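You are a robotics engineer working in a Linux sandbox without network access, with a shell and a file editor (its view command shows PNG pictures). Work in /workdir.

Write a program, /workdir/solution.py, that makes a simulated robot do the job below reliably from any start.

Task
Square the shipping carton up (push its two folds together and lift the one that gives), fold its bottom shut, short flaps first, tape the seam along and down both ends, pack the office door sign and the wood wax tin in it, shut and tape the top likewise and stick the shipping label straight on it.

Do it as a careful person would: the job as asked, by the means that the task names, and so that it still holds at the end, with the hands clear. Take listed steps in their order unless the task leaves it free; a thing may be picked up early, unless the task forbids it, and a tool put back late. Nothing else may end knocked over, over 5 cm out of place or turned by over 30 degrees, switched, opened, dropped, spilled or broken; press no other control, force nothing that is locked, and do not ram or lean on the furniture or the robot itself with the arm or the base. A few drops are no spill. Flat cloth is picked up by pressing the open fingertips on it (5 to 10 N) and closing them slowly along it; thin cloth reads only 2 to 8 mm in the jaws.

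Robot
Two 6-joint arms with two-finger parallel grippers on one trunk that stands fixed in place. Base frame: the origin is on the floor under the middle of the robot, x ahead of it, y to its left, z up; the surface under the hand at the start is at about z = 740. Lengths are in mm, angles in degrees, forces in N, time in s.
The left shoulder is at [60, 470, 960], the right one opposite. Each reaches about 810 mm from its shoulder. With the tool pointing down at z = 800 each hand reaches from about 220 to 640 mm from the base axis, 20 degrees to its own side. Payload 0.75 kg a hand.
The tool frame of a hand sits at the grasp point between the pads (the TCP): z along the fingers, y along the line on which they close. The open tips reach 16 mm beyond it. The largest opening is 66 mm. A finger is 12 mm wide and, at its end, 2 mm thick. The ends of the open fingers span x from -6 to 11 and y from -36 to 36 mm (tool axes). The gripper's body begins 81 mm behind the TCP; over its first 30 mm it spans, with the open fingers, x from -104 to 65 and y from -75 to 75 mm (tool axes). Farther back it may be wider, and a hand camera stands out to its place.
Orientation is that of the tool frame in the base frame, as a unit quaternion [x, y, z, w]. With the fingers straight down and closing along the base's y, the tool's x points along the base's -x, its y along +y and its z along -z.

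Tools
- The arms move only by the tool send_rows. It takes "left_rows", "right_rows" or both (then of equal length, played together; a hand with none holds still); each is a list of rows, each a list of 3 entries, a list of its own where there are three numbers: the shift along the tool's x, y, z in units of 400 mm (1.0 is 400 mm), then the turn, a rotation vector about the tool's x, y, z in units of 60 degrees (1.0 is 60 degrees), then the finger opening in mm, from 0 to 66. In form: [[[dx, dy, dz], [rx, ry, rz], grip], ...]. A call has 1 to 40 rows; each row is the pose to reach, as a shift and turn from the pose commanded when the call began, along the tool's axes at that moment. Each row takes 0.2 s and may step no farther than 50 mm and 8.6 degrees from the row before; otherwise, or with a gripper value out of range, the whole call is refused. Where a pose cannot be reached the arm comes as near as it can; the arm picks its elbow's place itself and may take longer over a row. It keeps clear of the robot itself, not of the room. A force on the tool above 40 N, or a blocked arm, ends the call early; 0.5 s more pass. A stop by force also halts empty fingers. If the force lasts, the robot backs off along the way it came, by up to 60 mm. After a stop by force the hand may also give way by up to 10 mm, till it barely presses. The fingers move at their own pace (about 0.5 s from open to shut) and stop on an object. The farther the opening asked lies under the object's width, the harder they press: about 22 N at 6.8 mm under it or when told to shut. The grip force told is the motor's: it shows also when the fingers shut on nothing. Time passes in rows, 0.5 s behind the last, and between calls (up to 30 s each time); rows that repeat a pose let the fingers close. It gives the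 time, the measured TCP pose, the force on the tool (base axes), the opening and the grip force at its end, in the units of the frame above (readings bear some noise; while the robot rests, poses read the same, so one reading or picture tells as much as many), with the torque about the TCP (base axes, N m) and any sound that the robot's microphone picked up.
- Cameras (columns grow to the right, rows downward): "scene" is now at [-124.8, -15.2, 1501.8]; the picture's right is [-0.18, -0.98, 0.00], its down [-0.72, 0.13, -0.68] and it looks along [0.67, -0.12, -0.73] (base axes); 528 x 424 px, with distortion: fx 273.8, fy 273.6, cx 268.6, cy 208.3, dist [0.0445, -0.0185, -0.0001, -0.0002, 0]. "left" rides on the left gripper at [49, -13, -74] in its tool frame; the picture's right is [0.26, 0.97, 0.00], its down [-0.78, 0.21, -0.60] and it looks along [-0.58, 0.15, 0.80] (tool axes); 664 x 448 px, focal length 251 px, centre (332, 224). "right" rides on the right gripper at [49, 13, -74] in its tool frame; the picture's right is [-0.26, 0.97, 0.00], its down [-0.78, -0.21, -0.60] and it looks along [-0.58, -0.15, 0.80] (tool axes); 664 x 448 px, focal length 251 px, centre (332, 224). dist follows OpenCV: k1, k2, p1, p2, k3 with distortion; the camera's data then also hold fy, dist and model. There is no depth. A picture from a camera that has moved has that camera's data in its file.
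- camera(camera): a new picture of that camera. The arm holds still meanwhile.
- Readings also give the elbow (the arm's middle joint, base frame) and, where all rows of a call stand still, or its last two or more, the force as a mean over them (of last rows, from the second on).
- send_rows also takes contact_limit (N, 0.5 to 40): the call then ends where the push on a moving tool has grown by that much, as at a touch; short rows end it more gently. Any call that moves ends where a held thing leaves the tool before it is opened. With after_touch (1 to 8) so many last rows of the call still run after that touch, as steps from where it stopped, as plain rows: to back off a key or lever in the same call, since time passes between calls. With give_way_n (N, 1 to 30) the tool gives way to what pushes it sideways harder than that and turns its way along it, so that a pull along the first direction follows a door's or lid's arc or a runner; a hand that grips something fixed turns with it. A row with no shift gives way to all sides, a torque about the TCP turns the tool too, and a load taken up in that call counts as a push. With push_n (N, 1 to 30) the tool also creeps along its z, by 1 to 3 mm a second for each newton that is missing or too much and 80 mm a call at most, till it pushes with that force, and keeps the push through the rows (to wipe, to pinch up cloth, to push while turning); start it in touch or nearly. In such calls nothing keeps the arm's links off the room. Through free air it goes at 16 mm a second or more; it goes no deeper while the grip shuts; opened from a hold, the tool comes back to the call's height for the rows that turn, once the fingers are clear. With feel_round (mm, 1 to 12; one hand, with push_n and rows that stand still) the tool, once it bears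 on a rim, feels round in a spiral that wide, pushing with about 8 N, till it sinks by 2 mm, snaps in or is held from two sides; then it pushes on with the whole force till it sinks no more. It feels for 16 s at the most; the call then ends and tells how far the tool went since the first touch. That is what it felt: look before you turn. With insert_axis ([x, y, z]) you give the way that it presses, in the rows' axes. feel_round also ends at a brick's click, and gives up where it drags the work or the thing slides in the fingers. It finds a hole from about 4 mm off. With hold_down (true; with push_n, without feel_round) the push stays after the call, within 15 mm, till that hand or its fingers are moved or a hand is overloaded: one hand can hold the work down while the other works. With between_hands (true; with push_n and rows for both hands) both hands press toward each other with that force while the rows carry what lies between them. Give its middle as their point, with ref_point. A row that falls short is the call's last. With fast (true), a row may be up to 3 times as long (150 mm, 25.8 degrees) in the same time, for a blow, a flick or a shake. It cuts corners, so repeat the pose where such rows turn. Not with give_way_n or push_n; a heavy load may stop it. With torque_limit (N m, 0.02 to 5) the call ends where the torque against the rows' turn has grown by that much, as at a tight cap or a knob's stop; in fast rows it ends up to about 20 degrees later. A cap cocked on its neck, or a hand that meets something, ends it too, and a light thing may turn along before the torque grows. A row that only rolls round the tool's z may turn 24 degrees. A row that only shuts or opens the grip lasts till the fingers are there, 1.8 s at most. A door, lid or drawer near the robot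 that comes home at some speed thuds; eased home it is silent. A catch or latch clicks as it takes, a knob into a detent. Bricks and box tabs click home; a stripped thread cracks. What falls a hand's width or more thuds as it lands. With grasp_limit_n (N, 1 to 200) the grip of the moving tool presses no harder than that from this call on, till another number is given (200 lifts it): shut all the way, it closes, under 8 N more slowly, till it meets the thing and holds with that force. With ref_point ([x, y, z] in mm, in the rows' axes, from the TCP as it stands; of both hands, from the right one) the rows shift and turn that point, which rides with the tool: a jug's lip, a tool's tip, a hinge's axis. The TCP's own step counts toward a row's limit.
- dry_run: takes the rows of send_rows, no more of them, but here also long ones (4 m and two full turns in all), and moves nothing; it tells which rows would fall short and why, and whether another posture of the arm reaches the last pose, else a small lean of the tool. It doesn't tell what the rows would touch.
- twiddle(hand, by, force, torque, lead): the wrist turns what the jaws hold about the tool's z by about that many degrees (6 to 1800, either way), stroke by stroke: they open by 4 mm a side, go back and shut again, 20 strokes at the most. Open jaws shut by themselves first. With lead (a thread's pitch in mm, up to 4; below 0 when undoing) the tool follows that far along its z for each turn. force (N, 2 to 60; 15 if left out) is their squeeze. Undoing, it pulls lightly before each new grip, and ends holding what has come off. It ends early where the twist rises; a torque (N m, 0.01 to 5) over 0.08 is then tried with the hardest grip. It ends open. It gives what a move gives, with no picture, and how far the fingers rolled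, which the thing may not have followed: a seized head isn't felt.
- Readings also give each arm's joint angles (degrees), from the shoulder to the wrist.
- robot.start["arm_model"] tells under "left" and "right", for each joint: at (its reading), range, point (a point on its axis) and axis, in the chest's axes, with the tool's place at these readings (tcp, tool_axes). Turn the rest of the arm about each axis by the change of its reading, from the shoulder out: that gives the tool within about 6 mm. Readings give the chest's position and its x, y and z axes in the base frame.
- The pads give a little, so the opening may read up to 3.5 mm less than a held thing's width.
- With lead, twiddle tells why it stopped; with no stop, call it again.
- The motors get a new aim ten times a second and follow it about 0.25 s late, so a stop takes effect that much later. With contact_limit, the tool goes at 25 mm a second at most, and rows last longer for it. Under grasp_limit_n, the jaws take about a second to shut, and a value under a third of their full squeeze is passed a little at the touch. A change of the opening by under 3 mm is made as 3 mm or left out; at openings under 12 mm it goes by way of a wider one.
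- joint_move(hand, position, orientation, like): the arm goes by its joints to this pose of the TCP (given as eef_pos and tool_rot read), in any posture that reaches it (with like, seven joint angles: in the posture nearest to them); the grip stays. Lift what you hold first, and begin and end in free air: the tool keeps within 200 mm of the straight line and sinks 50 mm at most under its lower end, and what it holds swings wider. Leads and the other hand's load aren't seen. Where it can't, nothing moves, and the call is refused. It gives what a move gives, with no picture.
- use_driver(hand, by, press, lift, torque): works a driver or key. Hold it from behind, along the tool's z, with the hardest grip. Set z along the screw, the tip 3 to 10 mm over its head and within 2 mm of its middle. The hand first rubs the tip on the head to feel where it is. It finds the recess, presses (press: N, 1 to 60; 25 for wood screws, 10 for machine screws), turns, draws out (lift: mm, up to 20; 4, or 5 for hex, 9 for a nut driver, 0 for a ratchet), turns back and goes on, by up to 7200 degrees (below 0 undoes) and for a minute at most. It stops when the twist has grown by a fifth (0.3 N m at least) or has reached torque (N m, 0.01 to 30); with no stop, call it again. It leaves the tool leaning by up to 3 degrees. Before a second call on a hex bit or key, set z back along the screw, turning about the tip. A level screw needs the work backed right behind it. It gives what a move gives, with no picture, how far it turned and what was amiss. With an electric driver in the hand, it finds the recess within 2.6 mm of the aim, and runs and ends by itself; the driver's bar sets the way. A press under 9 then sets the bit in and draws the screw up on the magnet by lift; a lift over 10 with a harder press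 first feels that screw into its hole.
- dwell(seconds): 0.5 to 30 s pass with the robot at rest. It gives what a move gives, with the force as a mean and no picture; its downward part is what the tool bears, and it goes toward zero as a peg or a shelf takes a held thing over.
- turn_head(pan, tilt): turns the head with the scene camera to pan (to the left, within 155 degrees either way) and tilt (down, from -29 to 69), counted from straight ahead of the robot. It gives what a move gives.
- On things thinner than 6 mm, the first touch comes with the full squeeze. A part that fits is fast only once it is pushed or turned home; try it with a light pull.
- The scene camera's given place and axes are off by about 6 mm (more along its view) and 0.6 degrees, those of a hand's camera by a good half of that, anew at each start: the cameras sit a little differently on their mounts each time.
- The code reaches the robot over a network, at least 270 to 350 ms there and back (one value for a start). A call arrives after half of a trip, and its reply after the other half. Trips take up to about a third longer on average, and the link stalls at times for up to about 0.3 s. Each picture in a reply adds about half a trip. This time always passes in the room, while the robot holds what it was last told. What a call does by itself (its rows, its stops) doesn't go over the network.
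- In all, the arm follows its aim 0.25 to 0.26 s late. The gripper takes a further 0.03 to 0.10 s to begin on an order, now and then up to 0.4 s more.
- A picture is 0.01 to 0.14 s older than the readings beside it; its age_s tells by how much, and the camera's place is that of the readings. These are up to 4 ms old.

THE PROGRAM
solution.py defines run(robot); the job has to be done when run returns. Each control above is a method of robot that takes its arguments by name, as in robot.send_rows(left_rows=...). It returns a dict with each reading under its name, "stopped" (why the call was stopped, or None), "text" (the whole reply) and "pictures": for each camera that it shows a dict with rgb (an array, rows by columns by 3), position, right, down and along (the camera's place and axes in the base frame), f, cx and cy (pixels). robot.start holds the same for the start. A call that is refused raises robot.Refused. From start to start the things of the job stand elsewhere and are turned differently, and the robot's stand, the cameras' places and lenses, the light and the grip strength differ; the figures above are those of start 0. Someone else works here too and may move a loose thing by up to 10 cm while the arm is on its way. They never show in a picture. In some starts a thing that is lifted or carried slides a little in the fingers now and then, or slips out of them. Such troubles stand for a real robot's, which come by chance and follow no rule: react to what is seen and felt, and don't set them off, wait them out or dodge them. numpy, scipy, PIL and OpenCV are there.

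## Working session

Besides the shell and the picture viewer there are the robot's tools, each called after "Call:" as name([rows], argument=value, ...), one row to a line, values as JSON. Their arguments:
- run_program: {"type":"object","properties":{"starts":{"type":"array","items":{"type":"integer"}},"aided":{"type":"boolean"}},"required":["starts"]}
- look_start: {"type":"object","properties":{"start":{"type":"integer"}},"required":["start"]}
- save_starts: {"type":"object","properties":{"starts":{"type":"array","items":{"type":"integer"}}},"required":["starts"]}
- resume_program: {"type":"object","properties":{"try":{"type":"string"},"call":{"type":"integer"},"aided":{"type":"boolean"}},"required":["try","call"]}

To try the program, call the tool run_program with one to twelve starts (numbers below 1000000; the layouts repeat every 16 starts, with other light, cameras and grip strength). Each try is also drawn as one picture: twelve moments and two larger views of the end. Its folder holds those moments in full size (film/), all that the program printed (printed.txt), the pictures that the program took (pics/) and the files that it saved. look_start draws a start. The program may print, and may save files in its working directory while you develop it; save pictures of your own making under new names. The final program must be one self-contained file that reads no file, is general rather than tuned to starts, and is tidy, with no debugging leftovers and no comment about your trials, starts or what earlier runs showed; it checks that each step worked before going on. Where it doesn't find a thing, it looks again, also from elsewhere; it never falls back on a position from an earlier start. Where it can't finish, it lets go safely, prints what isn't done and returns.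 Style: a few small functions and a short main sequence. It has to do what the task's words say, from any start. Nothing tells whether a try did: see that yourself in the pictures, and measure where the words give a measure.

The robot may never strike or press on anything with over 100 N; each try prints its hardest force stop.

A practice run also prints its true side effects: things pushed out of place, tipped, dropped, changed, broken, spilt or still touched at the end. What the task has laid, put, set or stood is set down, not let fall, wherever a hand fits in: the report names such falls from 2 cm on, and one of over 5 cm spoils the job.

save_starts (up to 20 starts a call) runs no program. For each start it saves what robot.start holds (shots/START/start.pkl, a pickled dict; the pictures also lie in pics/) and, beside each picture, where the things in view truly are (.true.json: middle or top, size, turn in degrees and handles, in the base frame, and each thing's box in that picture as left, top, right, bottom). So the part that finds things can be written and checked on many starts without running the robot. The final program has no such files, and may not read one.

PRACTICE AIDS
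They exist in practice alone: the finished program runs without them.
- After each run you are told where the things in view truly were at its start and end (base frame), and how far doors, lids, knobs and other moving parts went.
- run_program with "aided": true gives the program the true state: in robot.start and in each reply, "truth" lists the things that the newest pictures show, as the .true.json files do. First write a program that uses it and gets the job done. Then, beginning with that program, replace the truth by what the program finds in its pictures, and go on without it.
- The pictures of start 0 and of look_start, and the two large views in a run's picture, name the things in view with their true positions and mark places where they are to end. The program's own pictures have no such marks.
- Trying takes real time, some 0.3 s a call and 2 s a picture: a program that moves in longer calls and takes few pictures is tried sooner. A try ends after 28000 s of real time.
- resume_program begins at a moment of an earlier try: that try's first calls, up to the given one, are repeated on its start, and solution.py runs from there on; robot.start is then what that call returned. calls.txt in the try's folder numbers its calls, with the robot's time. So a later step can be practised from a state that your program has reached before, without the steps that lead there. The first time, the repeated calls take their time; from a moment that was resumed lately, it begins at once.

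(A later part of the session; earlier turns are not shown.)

View /tmp/m1.png

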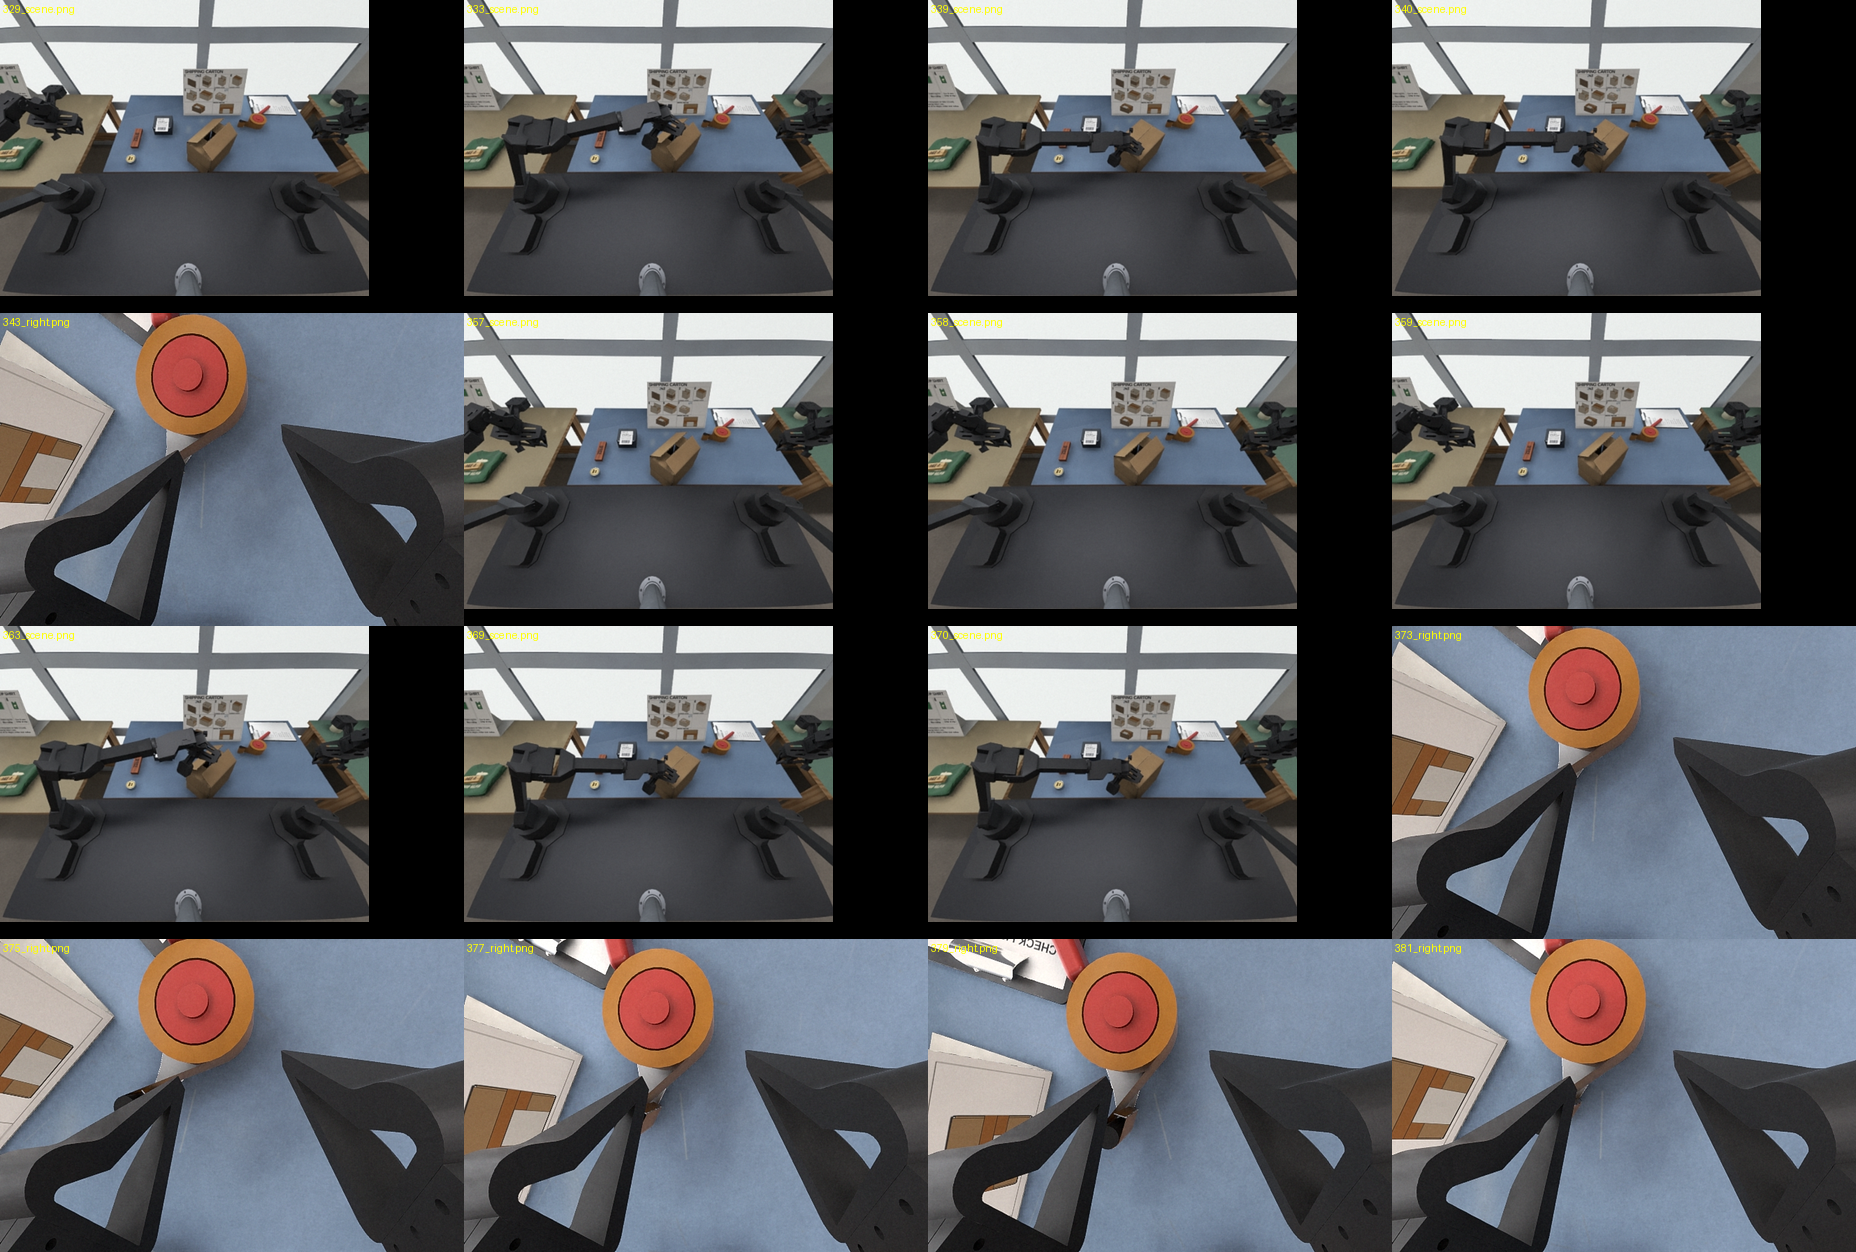

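View /workdir/runs/093_start71/film.png

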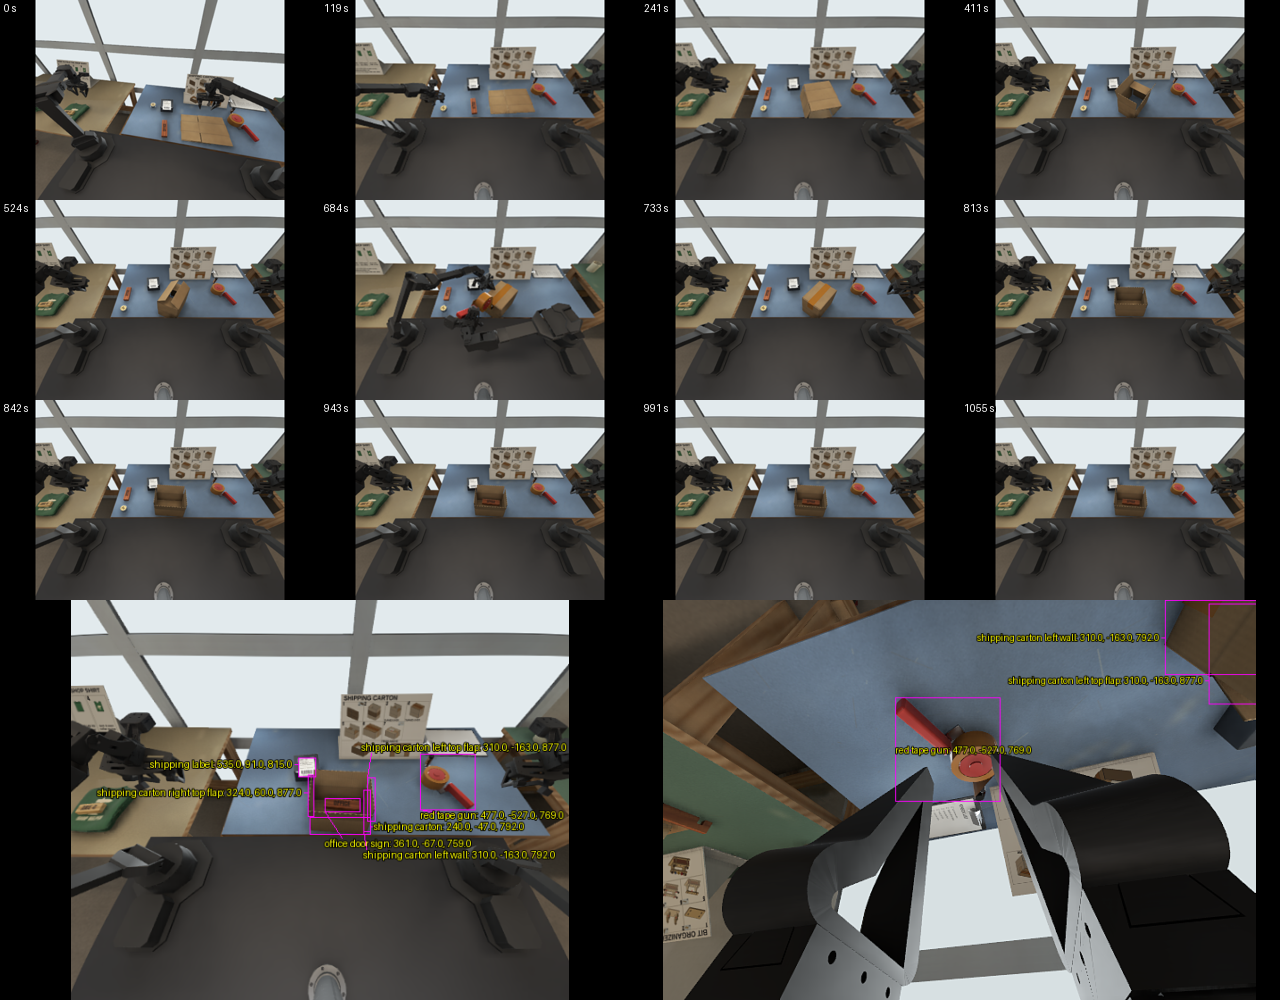

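```bash
cd /workdir; ls runs | tail -15; ls runs/093_start71/pics | tail -30; wc dev/*.py solution.py | tail -40
```

```text
092_start50
092_start51
092_start53
093_start60
093_start61
093_start62
093_start63
093_start64
093_start65
093_start66
093_start67
093_start68
093_start69
093_start70
093_start71
439_left.json
439_left.png
441_scene.json
441_scene.png
443_left.json
443_left.png
445_left.json
445_left.png
447_left.json
447_left.png
449_left.json
449_left.png
451_left.json
451_left.png
457_scene.json
457_scene.png
459_left.json
459_left.png
461_scene.json
461_scene.png
463_left.json
463_left.png
465_left.json
465_left.png
467_left.json
467_left.png
469_left.json
469_left.png
471_left.json
471_left.png
    12     56    835 dev/f5.py
     6     21    378 dev/f6.py
    78    361   5289 dev/fake.py
    15     46    696 dev/fr.py
    25    123   1480 dev/fr2.py
    13     46    638 dev/fr3.py
    10     34    643 dev/fr4.py
    26     70   1459 dev/fr5.py
    19     50   1347 dev/g1.py
    10     39    580 dev/g2.py
    18     67   1128 dev/g3.py
   851   4860  38088 dev/job.py
    10     25    541 dev/lab.py
    28    109   1905 dev/lay.py
    13     77    967 dev/ld.py
     9     32    372 dev/lf.py
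    38    113   2014 dev/lib0.py
   135    522   6912 dev/lib1.py
    18     57   1230 dev/m1.py
     9     37    454 dev/m2.py
    17     45    948 dev/m3.py
    18     79   1077 dev/mk.py
    13     35    648 dev/mont.py
   241   1274  10632 dev/motion.py
     3     10    192 dev/off.py
    22     54   1235 dev/ov.py
    23     94   1274 dev/show.py
     8     25    381 dev/sub.py
    15     44    654 dev/t1.py
    11     49    646 dev/t2.py
    12     56    723 dev/t3.py
     8     28    529 dev/t4.py
     7     46    839 dev/t5.py
     7     29    586 dev/t6.py
   306   2068  14628 dev/vision.py
    23     86   1445 dev/vt.py
    10     52    565 dev/x1.py
    18     88   1237 dev/xflip.py
  1831  10761  81886 solution.py
  5055  26883 248177 total
```

```bash
cd /workdir; cat solution.py | head -620
```

```text
import cv2
import numpy as np
from scipy.ndimage import binary_fill_holes, gaussian_filter1d, map_coordinates
from scipy.spatial.transform import Rotation

HANDS = ('left', 'right')
X, Y, Z = np.eye(3)
TABLE = 740.0
TIP = 16.0


class Trouble(Exception):
    """A step did not work."""


def check(condition, complaint):
    if not condition:
        raise Trouble(complaint)


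# ---------------------------------------------------------------- geometry

def V(*a):
    return np.array(a, float)


def norm(v):
    return float(np.linalg.norm(v))


def unit(v):
    return np.asarray(v, float) / norm(v)


def cos(deg):
    return np.cos(np.radians(deg))


def sin(deg):
    return np.sin(np.radians(deg))


def wrap(deg, period=360):
    return (deg + period / 2) % period - period / 2


def heading(v):
    return float(np.degrees(np.arctan2(v[1], v[0])))


def bearing(deg):
    return V(cos(deg), sin(deg), 0)


def turn_by(vec):
    return cv2.Rodrigues(np.radians(np.asarray(vec, float)))[0]


def turn_of(R):
    return np.degrees(Rotation.from_matrix(R).as_rotvec())


def rot(axis, deg):
    return turn_by(unit(axis) * deg)


def frame(z, y):
    """Tool axes with the fingers along z, closing as nearly along y as can be."""
    z = unit(z)
    y = unit(y - z * (y @ z))
    return np.column_stack([np.cross(y, z), y, z])


class Pose:
    """A place with level axes: u at the heading yaw, v to its left, z up."""

    def __init__(self, x, y, yaw, z=TABLE):
        self.o, self.yaw = V(x, y, z), float(yaw)
        self.u, self.v = bearing(yaw), bearing(yaw + 90)

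    def __call__(self, u, v=0.0, z=0.0):
        return self.o + self.u * u + self.v * v + Z * z

    @property
    def values(self):
        return V(*self.o[:2], self.yaw)

    def at(self, z):
        return Pose(*self.values, z)

    def raised(self, by):
        return self.at(self.o[2] + by)

    def turned(self, by):
        return Pose(*self.o[:2], self.yaw + by, self.o[2])

    def toward(self, other, t):
        x, y, z = self.o + (other.o - self.o) * t
        return Pose(x, y, self.yaw + (other.yaw - self.yaw) * t, z)

    def near(self, other, mm, degrees):
        return norm((self.o - other.o)[:2]) < mm and abs(wrap(self.yaw - other.yaw, 180)) < degrees

    def local(self, points):
        return (np.asarray(points) - self.o) @ np.column_stack([self.u, self.v, Z])

    def outline(self, u0, u1, v0, v1):
        corners = [self(u0, v0), self(u1, v0), self(u1, v1), self(u0, v1), self(u0, v0)]
        return np.vstack([np.linspace(a, b, int(norm(b - a) / 15) + 2) for a, b in zip(corners, corners[1:])])

    def gap(self, points, u0, u1, v0, v1):
        """Distance of the nearest point from a rectangle; negative inside."""
        u, v = self.local(points).T[:2]
        du, dv = np.maximum(u0 - u, u - u1), np.maximum(v0 - v, v - v1)
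        return float((np.hypot(np.maximum(du, 0), np.maximum(dv, 0)) + np.minimum(np.maximum(du, dv), 0)).min())


# ---------------------------------------------------------------- arm model

SHOULDER = {'left': V(60, 470, 960), 'right': V(60, -470, 960)}
MIRROR = {'left': -1, 'right': 1}
FLANGE = frame(X, Y)
REACH = 602.0
STIFFNESS = V(1.5, 4.5, 3.5, 1.0, 2.5, 0.2)
LOW, HIGH = V(-170, -100, 20, -172, -102, -172), V(170, 68.5, 170, 172, 123, 172)


def links(hand, q):
    """Elbow, wrist, TCP and tool axes at the joint angles q."""
    s = MIRROR[hand]
    waist = rot(Z, s * q[0])
    elbow = SHOULDER[hand] + waist @ rot(Y, q[1]) @ V(60, 0, 300)
    R = waist @ rot(Y, q[1] + q[2] - 90)
    wrist = elbow + 300 * R[:, 0]
    R = R @ rot(X, s * q[3]) @ rot(Y, q[4]) @ rot(X, s * q[5])
    return elbow, wrist, wrist + 200 * R[:, 0], R @ FLANGE


def forward(hand, q):
    return links(hand, q)[2:]


def inverse(hand, p, R, bend):
    """Joint angles for a tool pose, with the wrist bent down (bend 1) or up (-1); beyond reach, for the nearest."""
    s, w = MIRROR[hand], p - 200 * R[:, 2] - SHOULDER[hand]
    d, upper, kink = np.clip(norm(w), 50, REACH), np.hypot(60, 300), np.arctan2(60, 300)
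    q0 = heading(w)
    q1 = np.degrees(np.arctan2(norm(w[:2]), w[2]) - np.arccos((upper ** 2 + d * d - 9e4) / (2 * upper * d)) - kink)
    q2 = 180 - np.degrees(np.arccos((upper ** 2 + 9e4 - d * d) / (600 * upper)) - kink)
    M = (rot(Z, q0) @ rot(Y, q1 + q2 - 90)).T @ R @ FLANGE.T
    a, b, c = np.degrees([np.arctan2(bend * M[1, 0], -bend * M[2, 0]), np.arccos(np.clip(M[0, 0], -1, 1)),
                          np.arctan2(bend * M[0, 1], bend * M[0, 2])])
    return V(s * q0, q1, q2, s * a, bend * b, s * c)


def spare_reach(hand, p, R):
    return REACH - norm(p - 200 * R[:, 2] - SHOULDER[hand])


def ease(hand, poses):
    """How far (degrees, or twice as many mm) a path stays from the arm's limits and from a straight wrist."""
    least, last = 99.0, None
    for p, R, *_ in poses:
        q = inverse(hand, p, R, 1)
        if last is not None and np.abs(q - last).max() > 170:
            return -50
        least, last = min(least, spare_reach(hand, p, R) / 2, (q - LOW).min(), (HIGH - q).min(), q[4] - 8), q
    return least


def loaded(hand, p, R, *loads):
    """The pose to command so that the soft arm stands at (p, R) while it exerts these (force, point) loads."""
    q, torque = inverse(hand, p, R, 1), np.zeros(6)
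    p, R = forward(hand, q)
    for k, nudge in enumerate(np.eye(6) * .1):
        p2, R2 = forward(hand, q + nudge)
        torque[k] = sum(force @ (p2 + R2 @ R.T @ (point - p) - point) for force, point in loads) / np.radians(100)
    return forward(hand, q + torque / STIFFNESS)


def reaching(hand, point, R, grip=None, ahead=TIP, force=None):
    """The waypoint with the fingertips at the point, exerting that force. Far out, the hand leans to its shoulder."""
    for _ in range(30):
        if spare_reach(hand, point - ahead * R[:, 2], R) > 14:
            break
        R = rot(np.cross(R[:, 2], point - SHOULDER[hand]), 1) @ R
    p = point - ahead * R[:, 2]
    return (p, R, grip) if force is None else (*loaded(hand, p, R, (force, point)), grip)


# ---------------------------------------------------------------- motion

REST = {'left': (V(240, 430, 1070), rot(Y, -20) @ frame(-Z, Y)), 'right': (V(230, -490, 1070), rot(Y, -20) @ frame(-Z, Y))}


class Arm:
    """One arm. Poses are true ones: the calibrated errors are taken out on the way to the motors."""

    def __init__(self, hand, reading):
        self.hand = hand
        self.offsets, self.base, self.trim = np.zeros(6), np.zeros(3), np.zeros(6)
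        self.read(reading)
        self.adopt(self.raw)
        self.lost = True
        self.grip = float(np.clip(self.width, 0, 66))

    def read(self, reading):
        def get(name):
            return reading[self.hand + '_' + name]

        self.raw = V(*get('eef_pos')), Rotation.from_quat(get('tool_rot')).as_matrix()
        self.q = np.delete(V(*get('joint angles')), 2)
        self.force, self.width = V(*get('force')), get('width')

    @property
    def pose(self):
        p, R = forward(self.hand, self.q + self.offsets)
        return p + self.base, R

    @property
    def tip(self):
        p, R = self.pose
        return p + TIP * R[:, 2]

    def shifted(self, p, R, sign):
        """The pose with the joint offsets added or taken off. The wrist's fades out where its way is uncertain."""
        q = inverse(self.hand, p, R, 1 if self.q[4] > 0 else -1)
        return forward(self.hand, q + sign * self.offsets * V(1, 1, 1, 1, min(1, abs(q[4]) / 15), 1))

    def command(self, p, R):
        return self.shifted(p + self.trim[:3] - self.base, turn_by(self.trim[3:]) @ R, -1)

    def adopt(self, sent):
        """Takes note of a commanded pose that the robot has set by itself."""
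        p, R = self.shifted(*sent, 1)
        self.sent, self.aim = sent, (p + self.base - self.trim[:3], turn_by(-self.trim[3:]) @ R)

    def miss(self):
        p, R = self.pose
        return np.r_[self.aim[0] - p, turn_of(self.aim[1] @ R.T)]

    def learn(self):
        """Takes the present miss out of the later moves."""
        most = V(9, 9, 9, 3, 3, 3)
        self.trim += np.clip(self.miss() * V(1, 1, 1, .7, .7, .7), -most, most)

    def arc(self, p, R, grip=None):
        """Waypoints of a move on which the tool's point goes straight, and its axes turn as the joints find easiest."""
        q0, q1 = inverse(self.hand, *self.aim, 1), inverse(self.hand, p, R, 1)
        steps = np.linspace(0, 1, int(np.abs(q1 - q0).max() / 6) + 2)[1:]
        bowed = [forward(self.hand, q0 + (q1 - q0) * t) for t in steps]
        straight = [(self.aim[0] + (p - self.aim[0]) * t, axes) for t, (_, axes) in zip(steps, bowed)]
        if ease(self.hand, [self.aim] + straight) < min(5, ease(self.hand, [self.aim]) - 2, ease(self.hand, [(p, R)]) - 2):
            straight = [(V(*b[:2], max(b[2], s[2])), axes) for (b, axes), (s, _) in zip(bowed, straight)]
        return [(*pose, grip) for pose in straight]


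def between(a, b, t):
    return a[0] + (b[0] - a[0]) * t, a[1] @ turn_by(turn_of(a[1].T @ b[1]) * t)


def paced(start, poses):
    """The start and the poses, none of them farther from the one before than a row may step."""
    path = [start]
    for pose in poses:
        steps = max(norm(pose[0] - path[-1][0]) / 49, norm(turn_of(path[-1][1].T @ pose[1])) / 7.8)
        path.append(pose if steps < 1 else between(path[-1], pose, 1 / steps))
    return path


def row(base, pose, grip):
    return [list(base[1].T @ (pose[0] - base[0]) / 400), list(turn_of(base[1].T @ pose[1]) / 60), float(grip)]


def together(*stations):
    return {hand: [station[hand] for station in stations] for hand in HANDS}


class Bot:
    def __init__(self, robot):
        self.robot, self.heard, self.most_rows = robot, '', 40
        self.arms = {hand: Arm(hand, robot.start) for hand in HANDS}
        self.left, self.right = self.arms.values()
        self.errors = {'scene': np.zeros(6), 'left': np.zeros(15), 'right': np.zeros(15)}
        self.gains = {}

    def call(self, name, **args):
        try:
            reply = getattr(self.robot, name)(**args)
        except self.robot.Refused as refusal:
            if name == 'send_rows':
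                self.most_rows = 8
                self.call('dwell', seconds=.5)
                for arm in self.arms.values():
                    arm.adopt(arm.raw)
                    arm.lost = True
            raise Trouble(str(refusal)) from None
        if 'left_eef_pos' in reply:
            for arm in self.arms.values():
                arm.read(reply)
        if reply.get('stopped'):
            for arm in self.arms.values():
                if arm.hand + '_rows' not in args:
                    arm.adopt(arm.raw)
                arm.lost = True
        self.heard += reply['text'].partition('heard:')[2].partition('\n')[0]
        return reply

    def view(self, name):
        picture = self.call('camera', camera=name)['pictures'][name]
        view = View(picture, name, self.arms[name].q if name in HANDS else None, self.errors[name], self.gains.get(name))
        self.gains[name] = view.gains
        return view

    def correct(self, errors):
        self.errors = errors
        for hand, arm in self.arms.items():
            arm.offsets, arm.base = errors[hand][6:12], errors[hand][12:]
            arm.adopt(arm.sent)

    def sample(self, paths, step, turn):
        """Cuts waypoints (place[, axes[, opening]]; None keeps one) into rows that the hands play together."""
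        now = {h: (*self.arms[h].aim, self.arms[h].grip) for h in paths}
        dense = {h: [] for h in paths}
        for k in range(max(map(len, paths.values()))):
            goal = {}
            for h, path in paths.items():
                given = (*path[min(k, len(path) - 1)], None, None)
                goal[h] = tuple(old if new is None else new for old, new in zip(now[h], given))
            n = max(max(norm(goal[h][0] - now[h][0]) / step, norm(turn_of(now[h][1].T @ goal[h][1])) / turn)
                    for h in paths)
            n = max(1, int(np.ceil(n)))
            for h in paths:
                dense[h] += [(*between(now[h], goal[h], i / n), goal[h][2]) for i in range(1, n + 1)]
            now = goal
        return dense

    def play(self, dense, options):
        """Sends one call's rows, and tells why it was stopped, if it was."""
        sent = {h: paced(self.arms[h].sent, [self.arms[h].command(p, R) for p, R, _ in d]) for h, d in dense.items()}
        rows = {h + '_rows': [row(s[0], pose, w[2]) for pose, w in zip(s[1:], dense[h])] for h, s in sent.items()}
        reply = self.call('send_rows', **rows, **options)
        stopped = reply['stopped'] or 'a pose is out of reach' * ('out of reach' in reply['text'])
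        for h, s in sent.items():
            arm = self.arms[h]
            arm.grip, arm.lost = dense[h][-1][2], arm.lost or bool(stopped) or 'push_n' in options
            if 'as far along' in stopped:
                k = int(stopped.split('row ')[1].split()[0])
                line = s[k][0] - s[k - 1][0]
                arm.adopt(between(s[k - 1], s[k], (arm.raw[0] - s[k - 1][0]) @ line / max(line @ line, 1e-6)))
            elif stopped:
                arm.adopt(arm.raw)
            else:
                arm.sent, arm.aim = s[-1], dense[h][-1][:2]
        return stopped

    def push_on(self, step=30, turn=6.5, hold=0, **args):
        """Moves the named hands through their waypoints till something stops them, and tells what did."""
        paths = {h: args.pop(h) for h in HANDS if h in args}
        dense = self.sample({h: p if isinstance(p, list) else [p] for h, p in paths.items()}, step, turn)
        dense = {h: d + d[-1:] * hold for h, d in dense.items()}
        stopped = ''
        while not stopped and next(iter(dense.values())):
            n = min(self.most_rows, len(next(iter(dense.values()))))
            for h, d in dense.items():
                n = min([n] + [k for k in range(1, n) if norm(turn_of(self.arms[h].aim[1].T @ d[k][1])) > 100])
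            stopped = self.play({h: d[:n] for h, d in dense.items()}, args)
            dense = {h: d[n:] for h, d in dense.items()}
        return stopped

    def move(self, **args):
        stopped = self.push_on(**args)
        check(not stopped, stopped)

    def can_follow(self, hand, path):
        """Whether the arm can fly to these waypoints and go through them without meeting the robot's body."""
        arm = self.arms[hand]
        rows = [row(arm.sent, arm.command(p, R), arm.grip) for p, R, *_ in (arm.arc(*path[0])[::2] + path)[-40:]]
        return 'short by' not in self.call('dry_run', **{hand + '_rows': rows})['text']

    def grip(self, hold=2, **openings):
        self.move(hold=hold, **{h: (None, None, opening) for h, opening in openings.items()})

    def rise(self, hand, by):
        p, R = self.arms[hand].aim
        self.move(**{hand: reaching(hand, p + Z * by, R, ahead=0)})

    def fly(self, **goals):
        """Moves through free air."""
        for h in goals:
            if self.arms[h].lost or self.arms[h].q[4] < 0:
                self.resync(h)
            self.arms[h].trim = np.zeros(6)
            self.arms[h].adopt(self.arms[h].sent)
        self.move(step=38, **{h: self.arms[h].arc(*goal) for h, goal in goals.items()})

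    def rest(self, *hands):
        away = [h for h in hands or HANDS if self.arms[h].lost or norm(self.arms[h].aim[0] - REST[h][0]) > 1]
        if away:
            self.fly(**{h: REST[h] for h in away})

    def settle(self, *hands, tolerance=1.5, tries=3):
        """Takes out the sag and lag of the soft joints."""
        for _ in range(tries):
            off = [h for h in hands if norm(self.arms[h].miss() * V(1, 1, 1, 1.5, 1.5, 1.5)) > tolerance]
            if not off:
                return
            for h in off:
                self.arms[h].learn()
            self.move(**{h: self.arms[h].aim for h in off})

    def lead(self, **goals):
        """Moves a short way against a load, and makes up for the soft joints' lag from there on."""
        self.move(step=7, **goals)
        for h in goals:
            self.arms[h].learn()

    def resync(self, hand):
        """Makes the commanded pose a known one again, with the wrist bent down."""
        arm = self.arms[hand]
        q = np.clip(inverse(hand, *arm.raw, 1), LOW + 1, HIGH - 1)
        p, R = forward(hand, q)
        try:
            self.call('joint_move', hand=hand, position=list(p), like=list(np.insert(q, 2, 0)),
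                      orientation=list(Rotation.from_matrix(R).as_quat()))
        except Trouble:
            return
        arm.trim, arm.lost = np.zeros(6), False
        arm.adopt((p, R))


# ---------------------------------------------------------------- vision

def level_grid(xs, ys, z):
    xs, ys = np.meshgrid(xs, ys)
    return np.dstack([xs, ys, np.full(xs.shape, z)])


PLATE = 185.0
TABLE_TINT = V(.865, .985, 1.15)
TABLE_TOP = level_grid(np.arange(330, 650, 5), np.arange(-500, 340, 5), TABLE).reshape(-1, 3)


class View:
    """A picture with the place and axes of its camera, and its colours."""

    def __init__(self, picture, name, q, error, gains=None):
        self.name, self.q = name, q
        self.given = V(*picture['position']), np.column_stack([picture[way] for way in ('right', 'down', 'along')])
        self.eye, self.axes = true_camera(self, error)
        self.focal, self.centre = V(picture['f'], picture.get('fy', picture['f'])), V(picture['cx'], picture['cy'])
        self.dist = picture.get('dist', np.zeros(5))
        rgb = cv2.GaussianBlur(picture['rgb'].astype(np.float32), (0, 0), .6)
        self.gains = self.white_balance(rgb) if gains is None else gains
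        r, g, b = (rgb * self.gains).astype(np.float32).transpose(2, 0, 1)
        warm, red, light = (r - b) / (r + b + 20), (r - g) / (r + g + 20), (r + g + b) / 3
        rosy, table = (r - 2 * g + b) / (np.minimum(r + g, 150) + 30), (warm < -.05) & (light > 35)
        bare = self.at(light, TABLE_TOP)[self.at(table, TABLE_TOP) > .9]
        usual = np.median(bare) if len(bare) > 50 else 120
        white = (light > min(1.35 * usual, 225)) & (abs(warm) < .09)
        self.warm, self.light, self.table, self.pale = warm, light, table, (warm > .01) & (red < .085)
        self.colours = {
            'card': (r - b, (warm > .07) & (red < .2), table),
            'wood': (r - b, (warm > .12) & (red > .15) & (red < .33), table),
            'gun': (r - b, (warm > .2) & (red > .17), warm < .15),
            'red': (rosy * 200, rosy > .19, rosy < .19),
            'lid': (g - b, self.pale & (light > .9 * usual), warm < .01),
            'paper': (light, white, ~white),
        }

    def white_balance(self, rgb):
        """The gains that give the bluest part of the table top its known tint."""
        seen = np.column_stack([self.at(rgb[..., k], TABLE_TOP) for k in range(3)])
        seen = seen[(seen.sum(1) > 150) & (seen.max(1) < 245)]
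        if len(seen) < 100:
            return np.ones(3)
        warm = seen[:, 0] / seen[:, 2]
        tint = np.median(seen[warm < np.percentile(warm, 45)], 0)
        return np.clip(TABLE_TINT * tint.mean() / tint, .85, 1.15)

    def sees(self, points):
        return (points - self.eye) @ self.axes

    def pixels(self, seen):
        xy = seen[..., :2] / np.maximum(seen[..., 2:], 1)
        r2 = np.minimum((xy ** 2).sum(-1, keepdims=True), 2.5)
        return self.centre + self.focal * xy * (1 + r2 * (self.dist[0] + r2 * (self.dist[1] + r2 * self.dist[4])))

    def sample(self, image, pixels):
        return map_coordinates(image.astype(np.float32), [pixels[..., 1], pixels[..., 0]], order=1)

    def at(self, image, points):
        return self.sample(image, self.pixels(self.sees(points)))

    def shadow(self, points, z):
        """Where the lines of sight to these points meet a level plane."""
        return (self.eye + (points - self.eye) * (z - self.eye[2]) / (points[:, 2:] - self.eye[2]))[:, :2]

    def fit(self, colour, shape, guess, spread, radii):
        x, (count,) = refine([self], colour, lambda x: [[self.sees(solid) for solid in shape(x)]], guess, spread, radii)
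        return x, count

    def bears_out(self, colour, solids):
        """The share of the solids' outline that is an edge of their colour.

        Gaps, slivers and what the robot's own plate hides don't count.
        """
        contrast, inside, _ = self.colours[colour]
        seen, body = [self.sees(solid) for solid in solids], np.zeros(inside.shape, np.uint8)
        for solid in seen:
            cv2.fillConvexPoly(body, cv2.convexHull(self.pixels(solid).round().astype(np.int32)), 1)
        weights, normals = self.outline(seen)
        within, beyond = (self.pixels(weights @ np.vstack(seen)) + normals * k for k in (-2, 2))
        body = binary_fill_holes(body)
        counts = (self.sample(body, within * 1.5 - beyond / 2) > .9) & (self.sample(body, beyond) < .5)
        counts &= self.shadow(weights @ np.vstack(solids), TABLE)[:, 0] > PLATE + 45
        falls = self.sample(contrast / (self.light + 20), within) / 2 > self.sample(contrast / (self.light + 20), beyond)
        return self.sample(inside, within) @ (falls & counts) / (counts.sum() + 1)

    def outline(self, solids):
        """Points on the outline of convex solids (camera axes), as weights of their corners, and the outward ways."""
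        flat = [self.focal * s[:, :2] / np.maximum(s[:, 2:], 1) for s in solids]
        starts = np.cumsum([0] + [len(s) for s in solids])
        hulls, samples, normals = [], [], []
        for s, xy, start in zip(solids, flat, starts):
            if s[:, 2].min() < 8:
                continue
            ring = cv2.convexHull(xy.astype(np.float32), returnPoints=False).ravel()
            sides = xy[np.roll(ring, -1)] - xy[ring]
            lengths = np.hypot(*sides.T)
            out = sides[:, ::-1] * V(1, -1) / np.maximum(lengths, 1e-6)[:, None]
            hulls.append((out, (out * xy[ring]).sum(1)))
            for i, j, length, n in zip(ring, np.roll(ring, -1), lengths, out):
                count = min(int(length / 2.5 + .7), 20)
                samples += [(start + i, start + j, (k + .5) / count) for k in range(count)]
                normals += [n] * count
        weights, normals = np.zeros((len(samples), starts[-1])), np.reshape(normals, (-1, 2))
        for row, (i, j, t) in zip(weights, samples):
            row[[i, j]] = 1 - t, t
        seen = weights @ np.vstack(solids)
        free = np.ones(len(seen), bool)
        for step in (.03, 3):
            probe = self.focal * seen[:, :2] / seen[:, 2:] + normals * step
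            for out, limit in hulls:
                free &= (probe @ out.T - limit).max(1) > 0
        return weights[free], normals[free]

    def edges(self, solids, colour, radius):
        """The outline's points for which the picture shows an edge nearby, their outward ways and the edges' pixels."""
        contrast, inside, outside = self.colours[colour]
        weights, normals = self.outline(solids)
        steps = np.arange(-radius - 3, radius + 3.1, .5)
        line = self.pixels(weights @ np.vstack(solids))[:, None] + normals[:, None] * steps[:, None]
        fall = -gaussian_filter1d(self.sample(contrast, line), 1.2, order=1)
        fits = (self.sample(inside, line[:, 2:-10]) > .5) & (self.sample(outside, line[:, 11:-1]) > .5)
        peak = (fall[:, 6:-6] >= fall[:, 5:-7]) & (fall[:, 6:-6] > fall[:, 7:-5])
        score = fall[:, 6:-6] * fits * peak / (1 + (steps[6:-6] / radius) ** 2)
        found = np.flatnonzero(score.max(1, initial=0) > 1)
        k = score[found].argmax(1) + 6
        before, top, after = (fall[found, k + i] for i in (-1, 0, 1))
        shift = (before - after) / (before - 2 * top + after) / 4
        return weights[found], normals[found], line[found, k] + normals[found] * shift[:, None]


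def refine(views, colour, seen, guess, spread, radii):
    """Fits the values x, known to lie about spread from the guess, so that the outlines seen(x) meet the edges.

    seen(x) gives the solids in each view's camera axes. Also returns the number of edge points met in each view.
    """
    x, spread = V(*guess), V(*spread)
    for radius in radii:
        marks = [view.edges(solids, colour, radius) for view, solids in zip(views, seen(x))]

        def offsets(x):
            return [((view.pixels(weights @ np.vstack(solids)) - pixels) * normals).sum(1)
                    for view, solids, (weights, normals, pixels) in zip(views, seen(x), marks)]

        error = np.concatenate(offsets(x))
        slopes = np.column_stack([np.concatenate(offsets(x + nudge / 100)) - error for nudge in np.diag(spread)]) * 100
        step = np.zeros(len(x))
        for scale in np.geomspace(radius, max(radius / 6, .5), 8):
            trusted = slopes.T / (1 + ((error + slopes @ step) / scale) ** 2) / max(scale, 1.5) ** 2
            step = -np.linalg.solve(trusted @ slopes + np.eye(len(x)), trusted @ error + (x - guess) / spread)
        x = x + step * spread
    return x, [int((abs(e) < 1).sum()) for e in offsets(x)]


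def search(view, colour, shape, guess, reach, turns, cell=3):
    """Where, within reach of the guess (x, y, yaw, ...), the shape best covers its colour, and how well (up to 1)."""
    _, inside, outside = view.colours[colour]
    corners = np.vstack(shape(guess))
    z = corners[:, 2].mean()

    def shadow(points):
        return view.shadow(points, z) - guess[:2]

    size, far = int(np.hypot(*shadow(corners).T).max() / cell * 1.1) + 6, int(reach / cell)
    grid = np.arange(-size - far, size + far + 1) * cell
    score = view.at(inside * 1. - outside, level_grid(guess[0] + grid, guess[1] + grid, z))
    best = -1, guess
    for turn in turns:
        x = V(*guess[:2], guess[2] + turn, *guess[3:])
        mask = np.zeros((2 * size + 1,) * 2, np.float32)
        for solid in shape(x):
            cv2.fillConvexPoly(mask, cv2.convexHull((shadow(solid) / cell + size).round().astype(np.int32)), 1)
        stencil = 2 * mask - cv2.dilate(mask, np.ones((9, 9)))
        _, match, _, place = cv2.minMaxLoc(cv2.matchTemplate(score, stencil / abs(stencil).sum(), cv2.TM_CCORR))
        x[:2] += (V(*place) - far) * cell
        best = max(best, (match, x), key=lambda option: option[0])
    return best


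# ---------------------------------------------------------------- shapes

def block(origin, *spans):
    """The corners of a block, given as (axis, from, to) three times."""
    (a, *da), (b, *db), (c, *dc) = spans
    return np.array([origin + a * i + b * j + c * k for i in da for j in db for k in dc])
```

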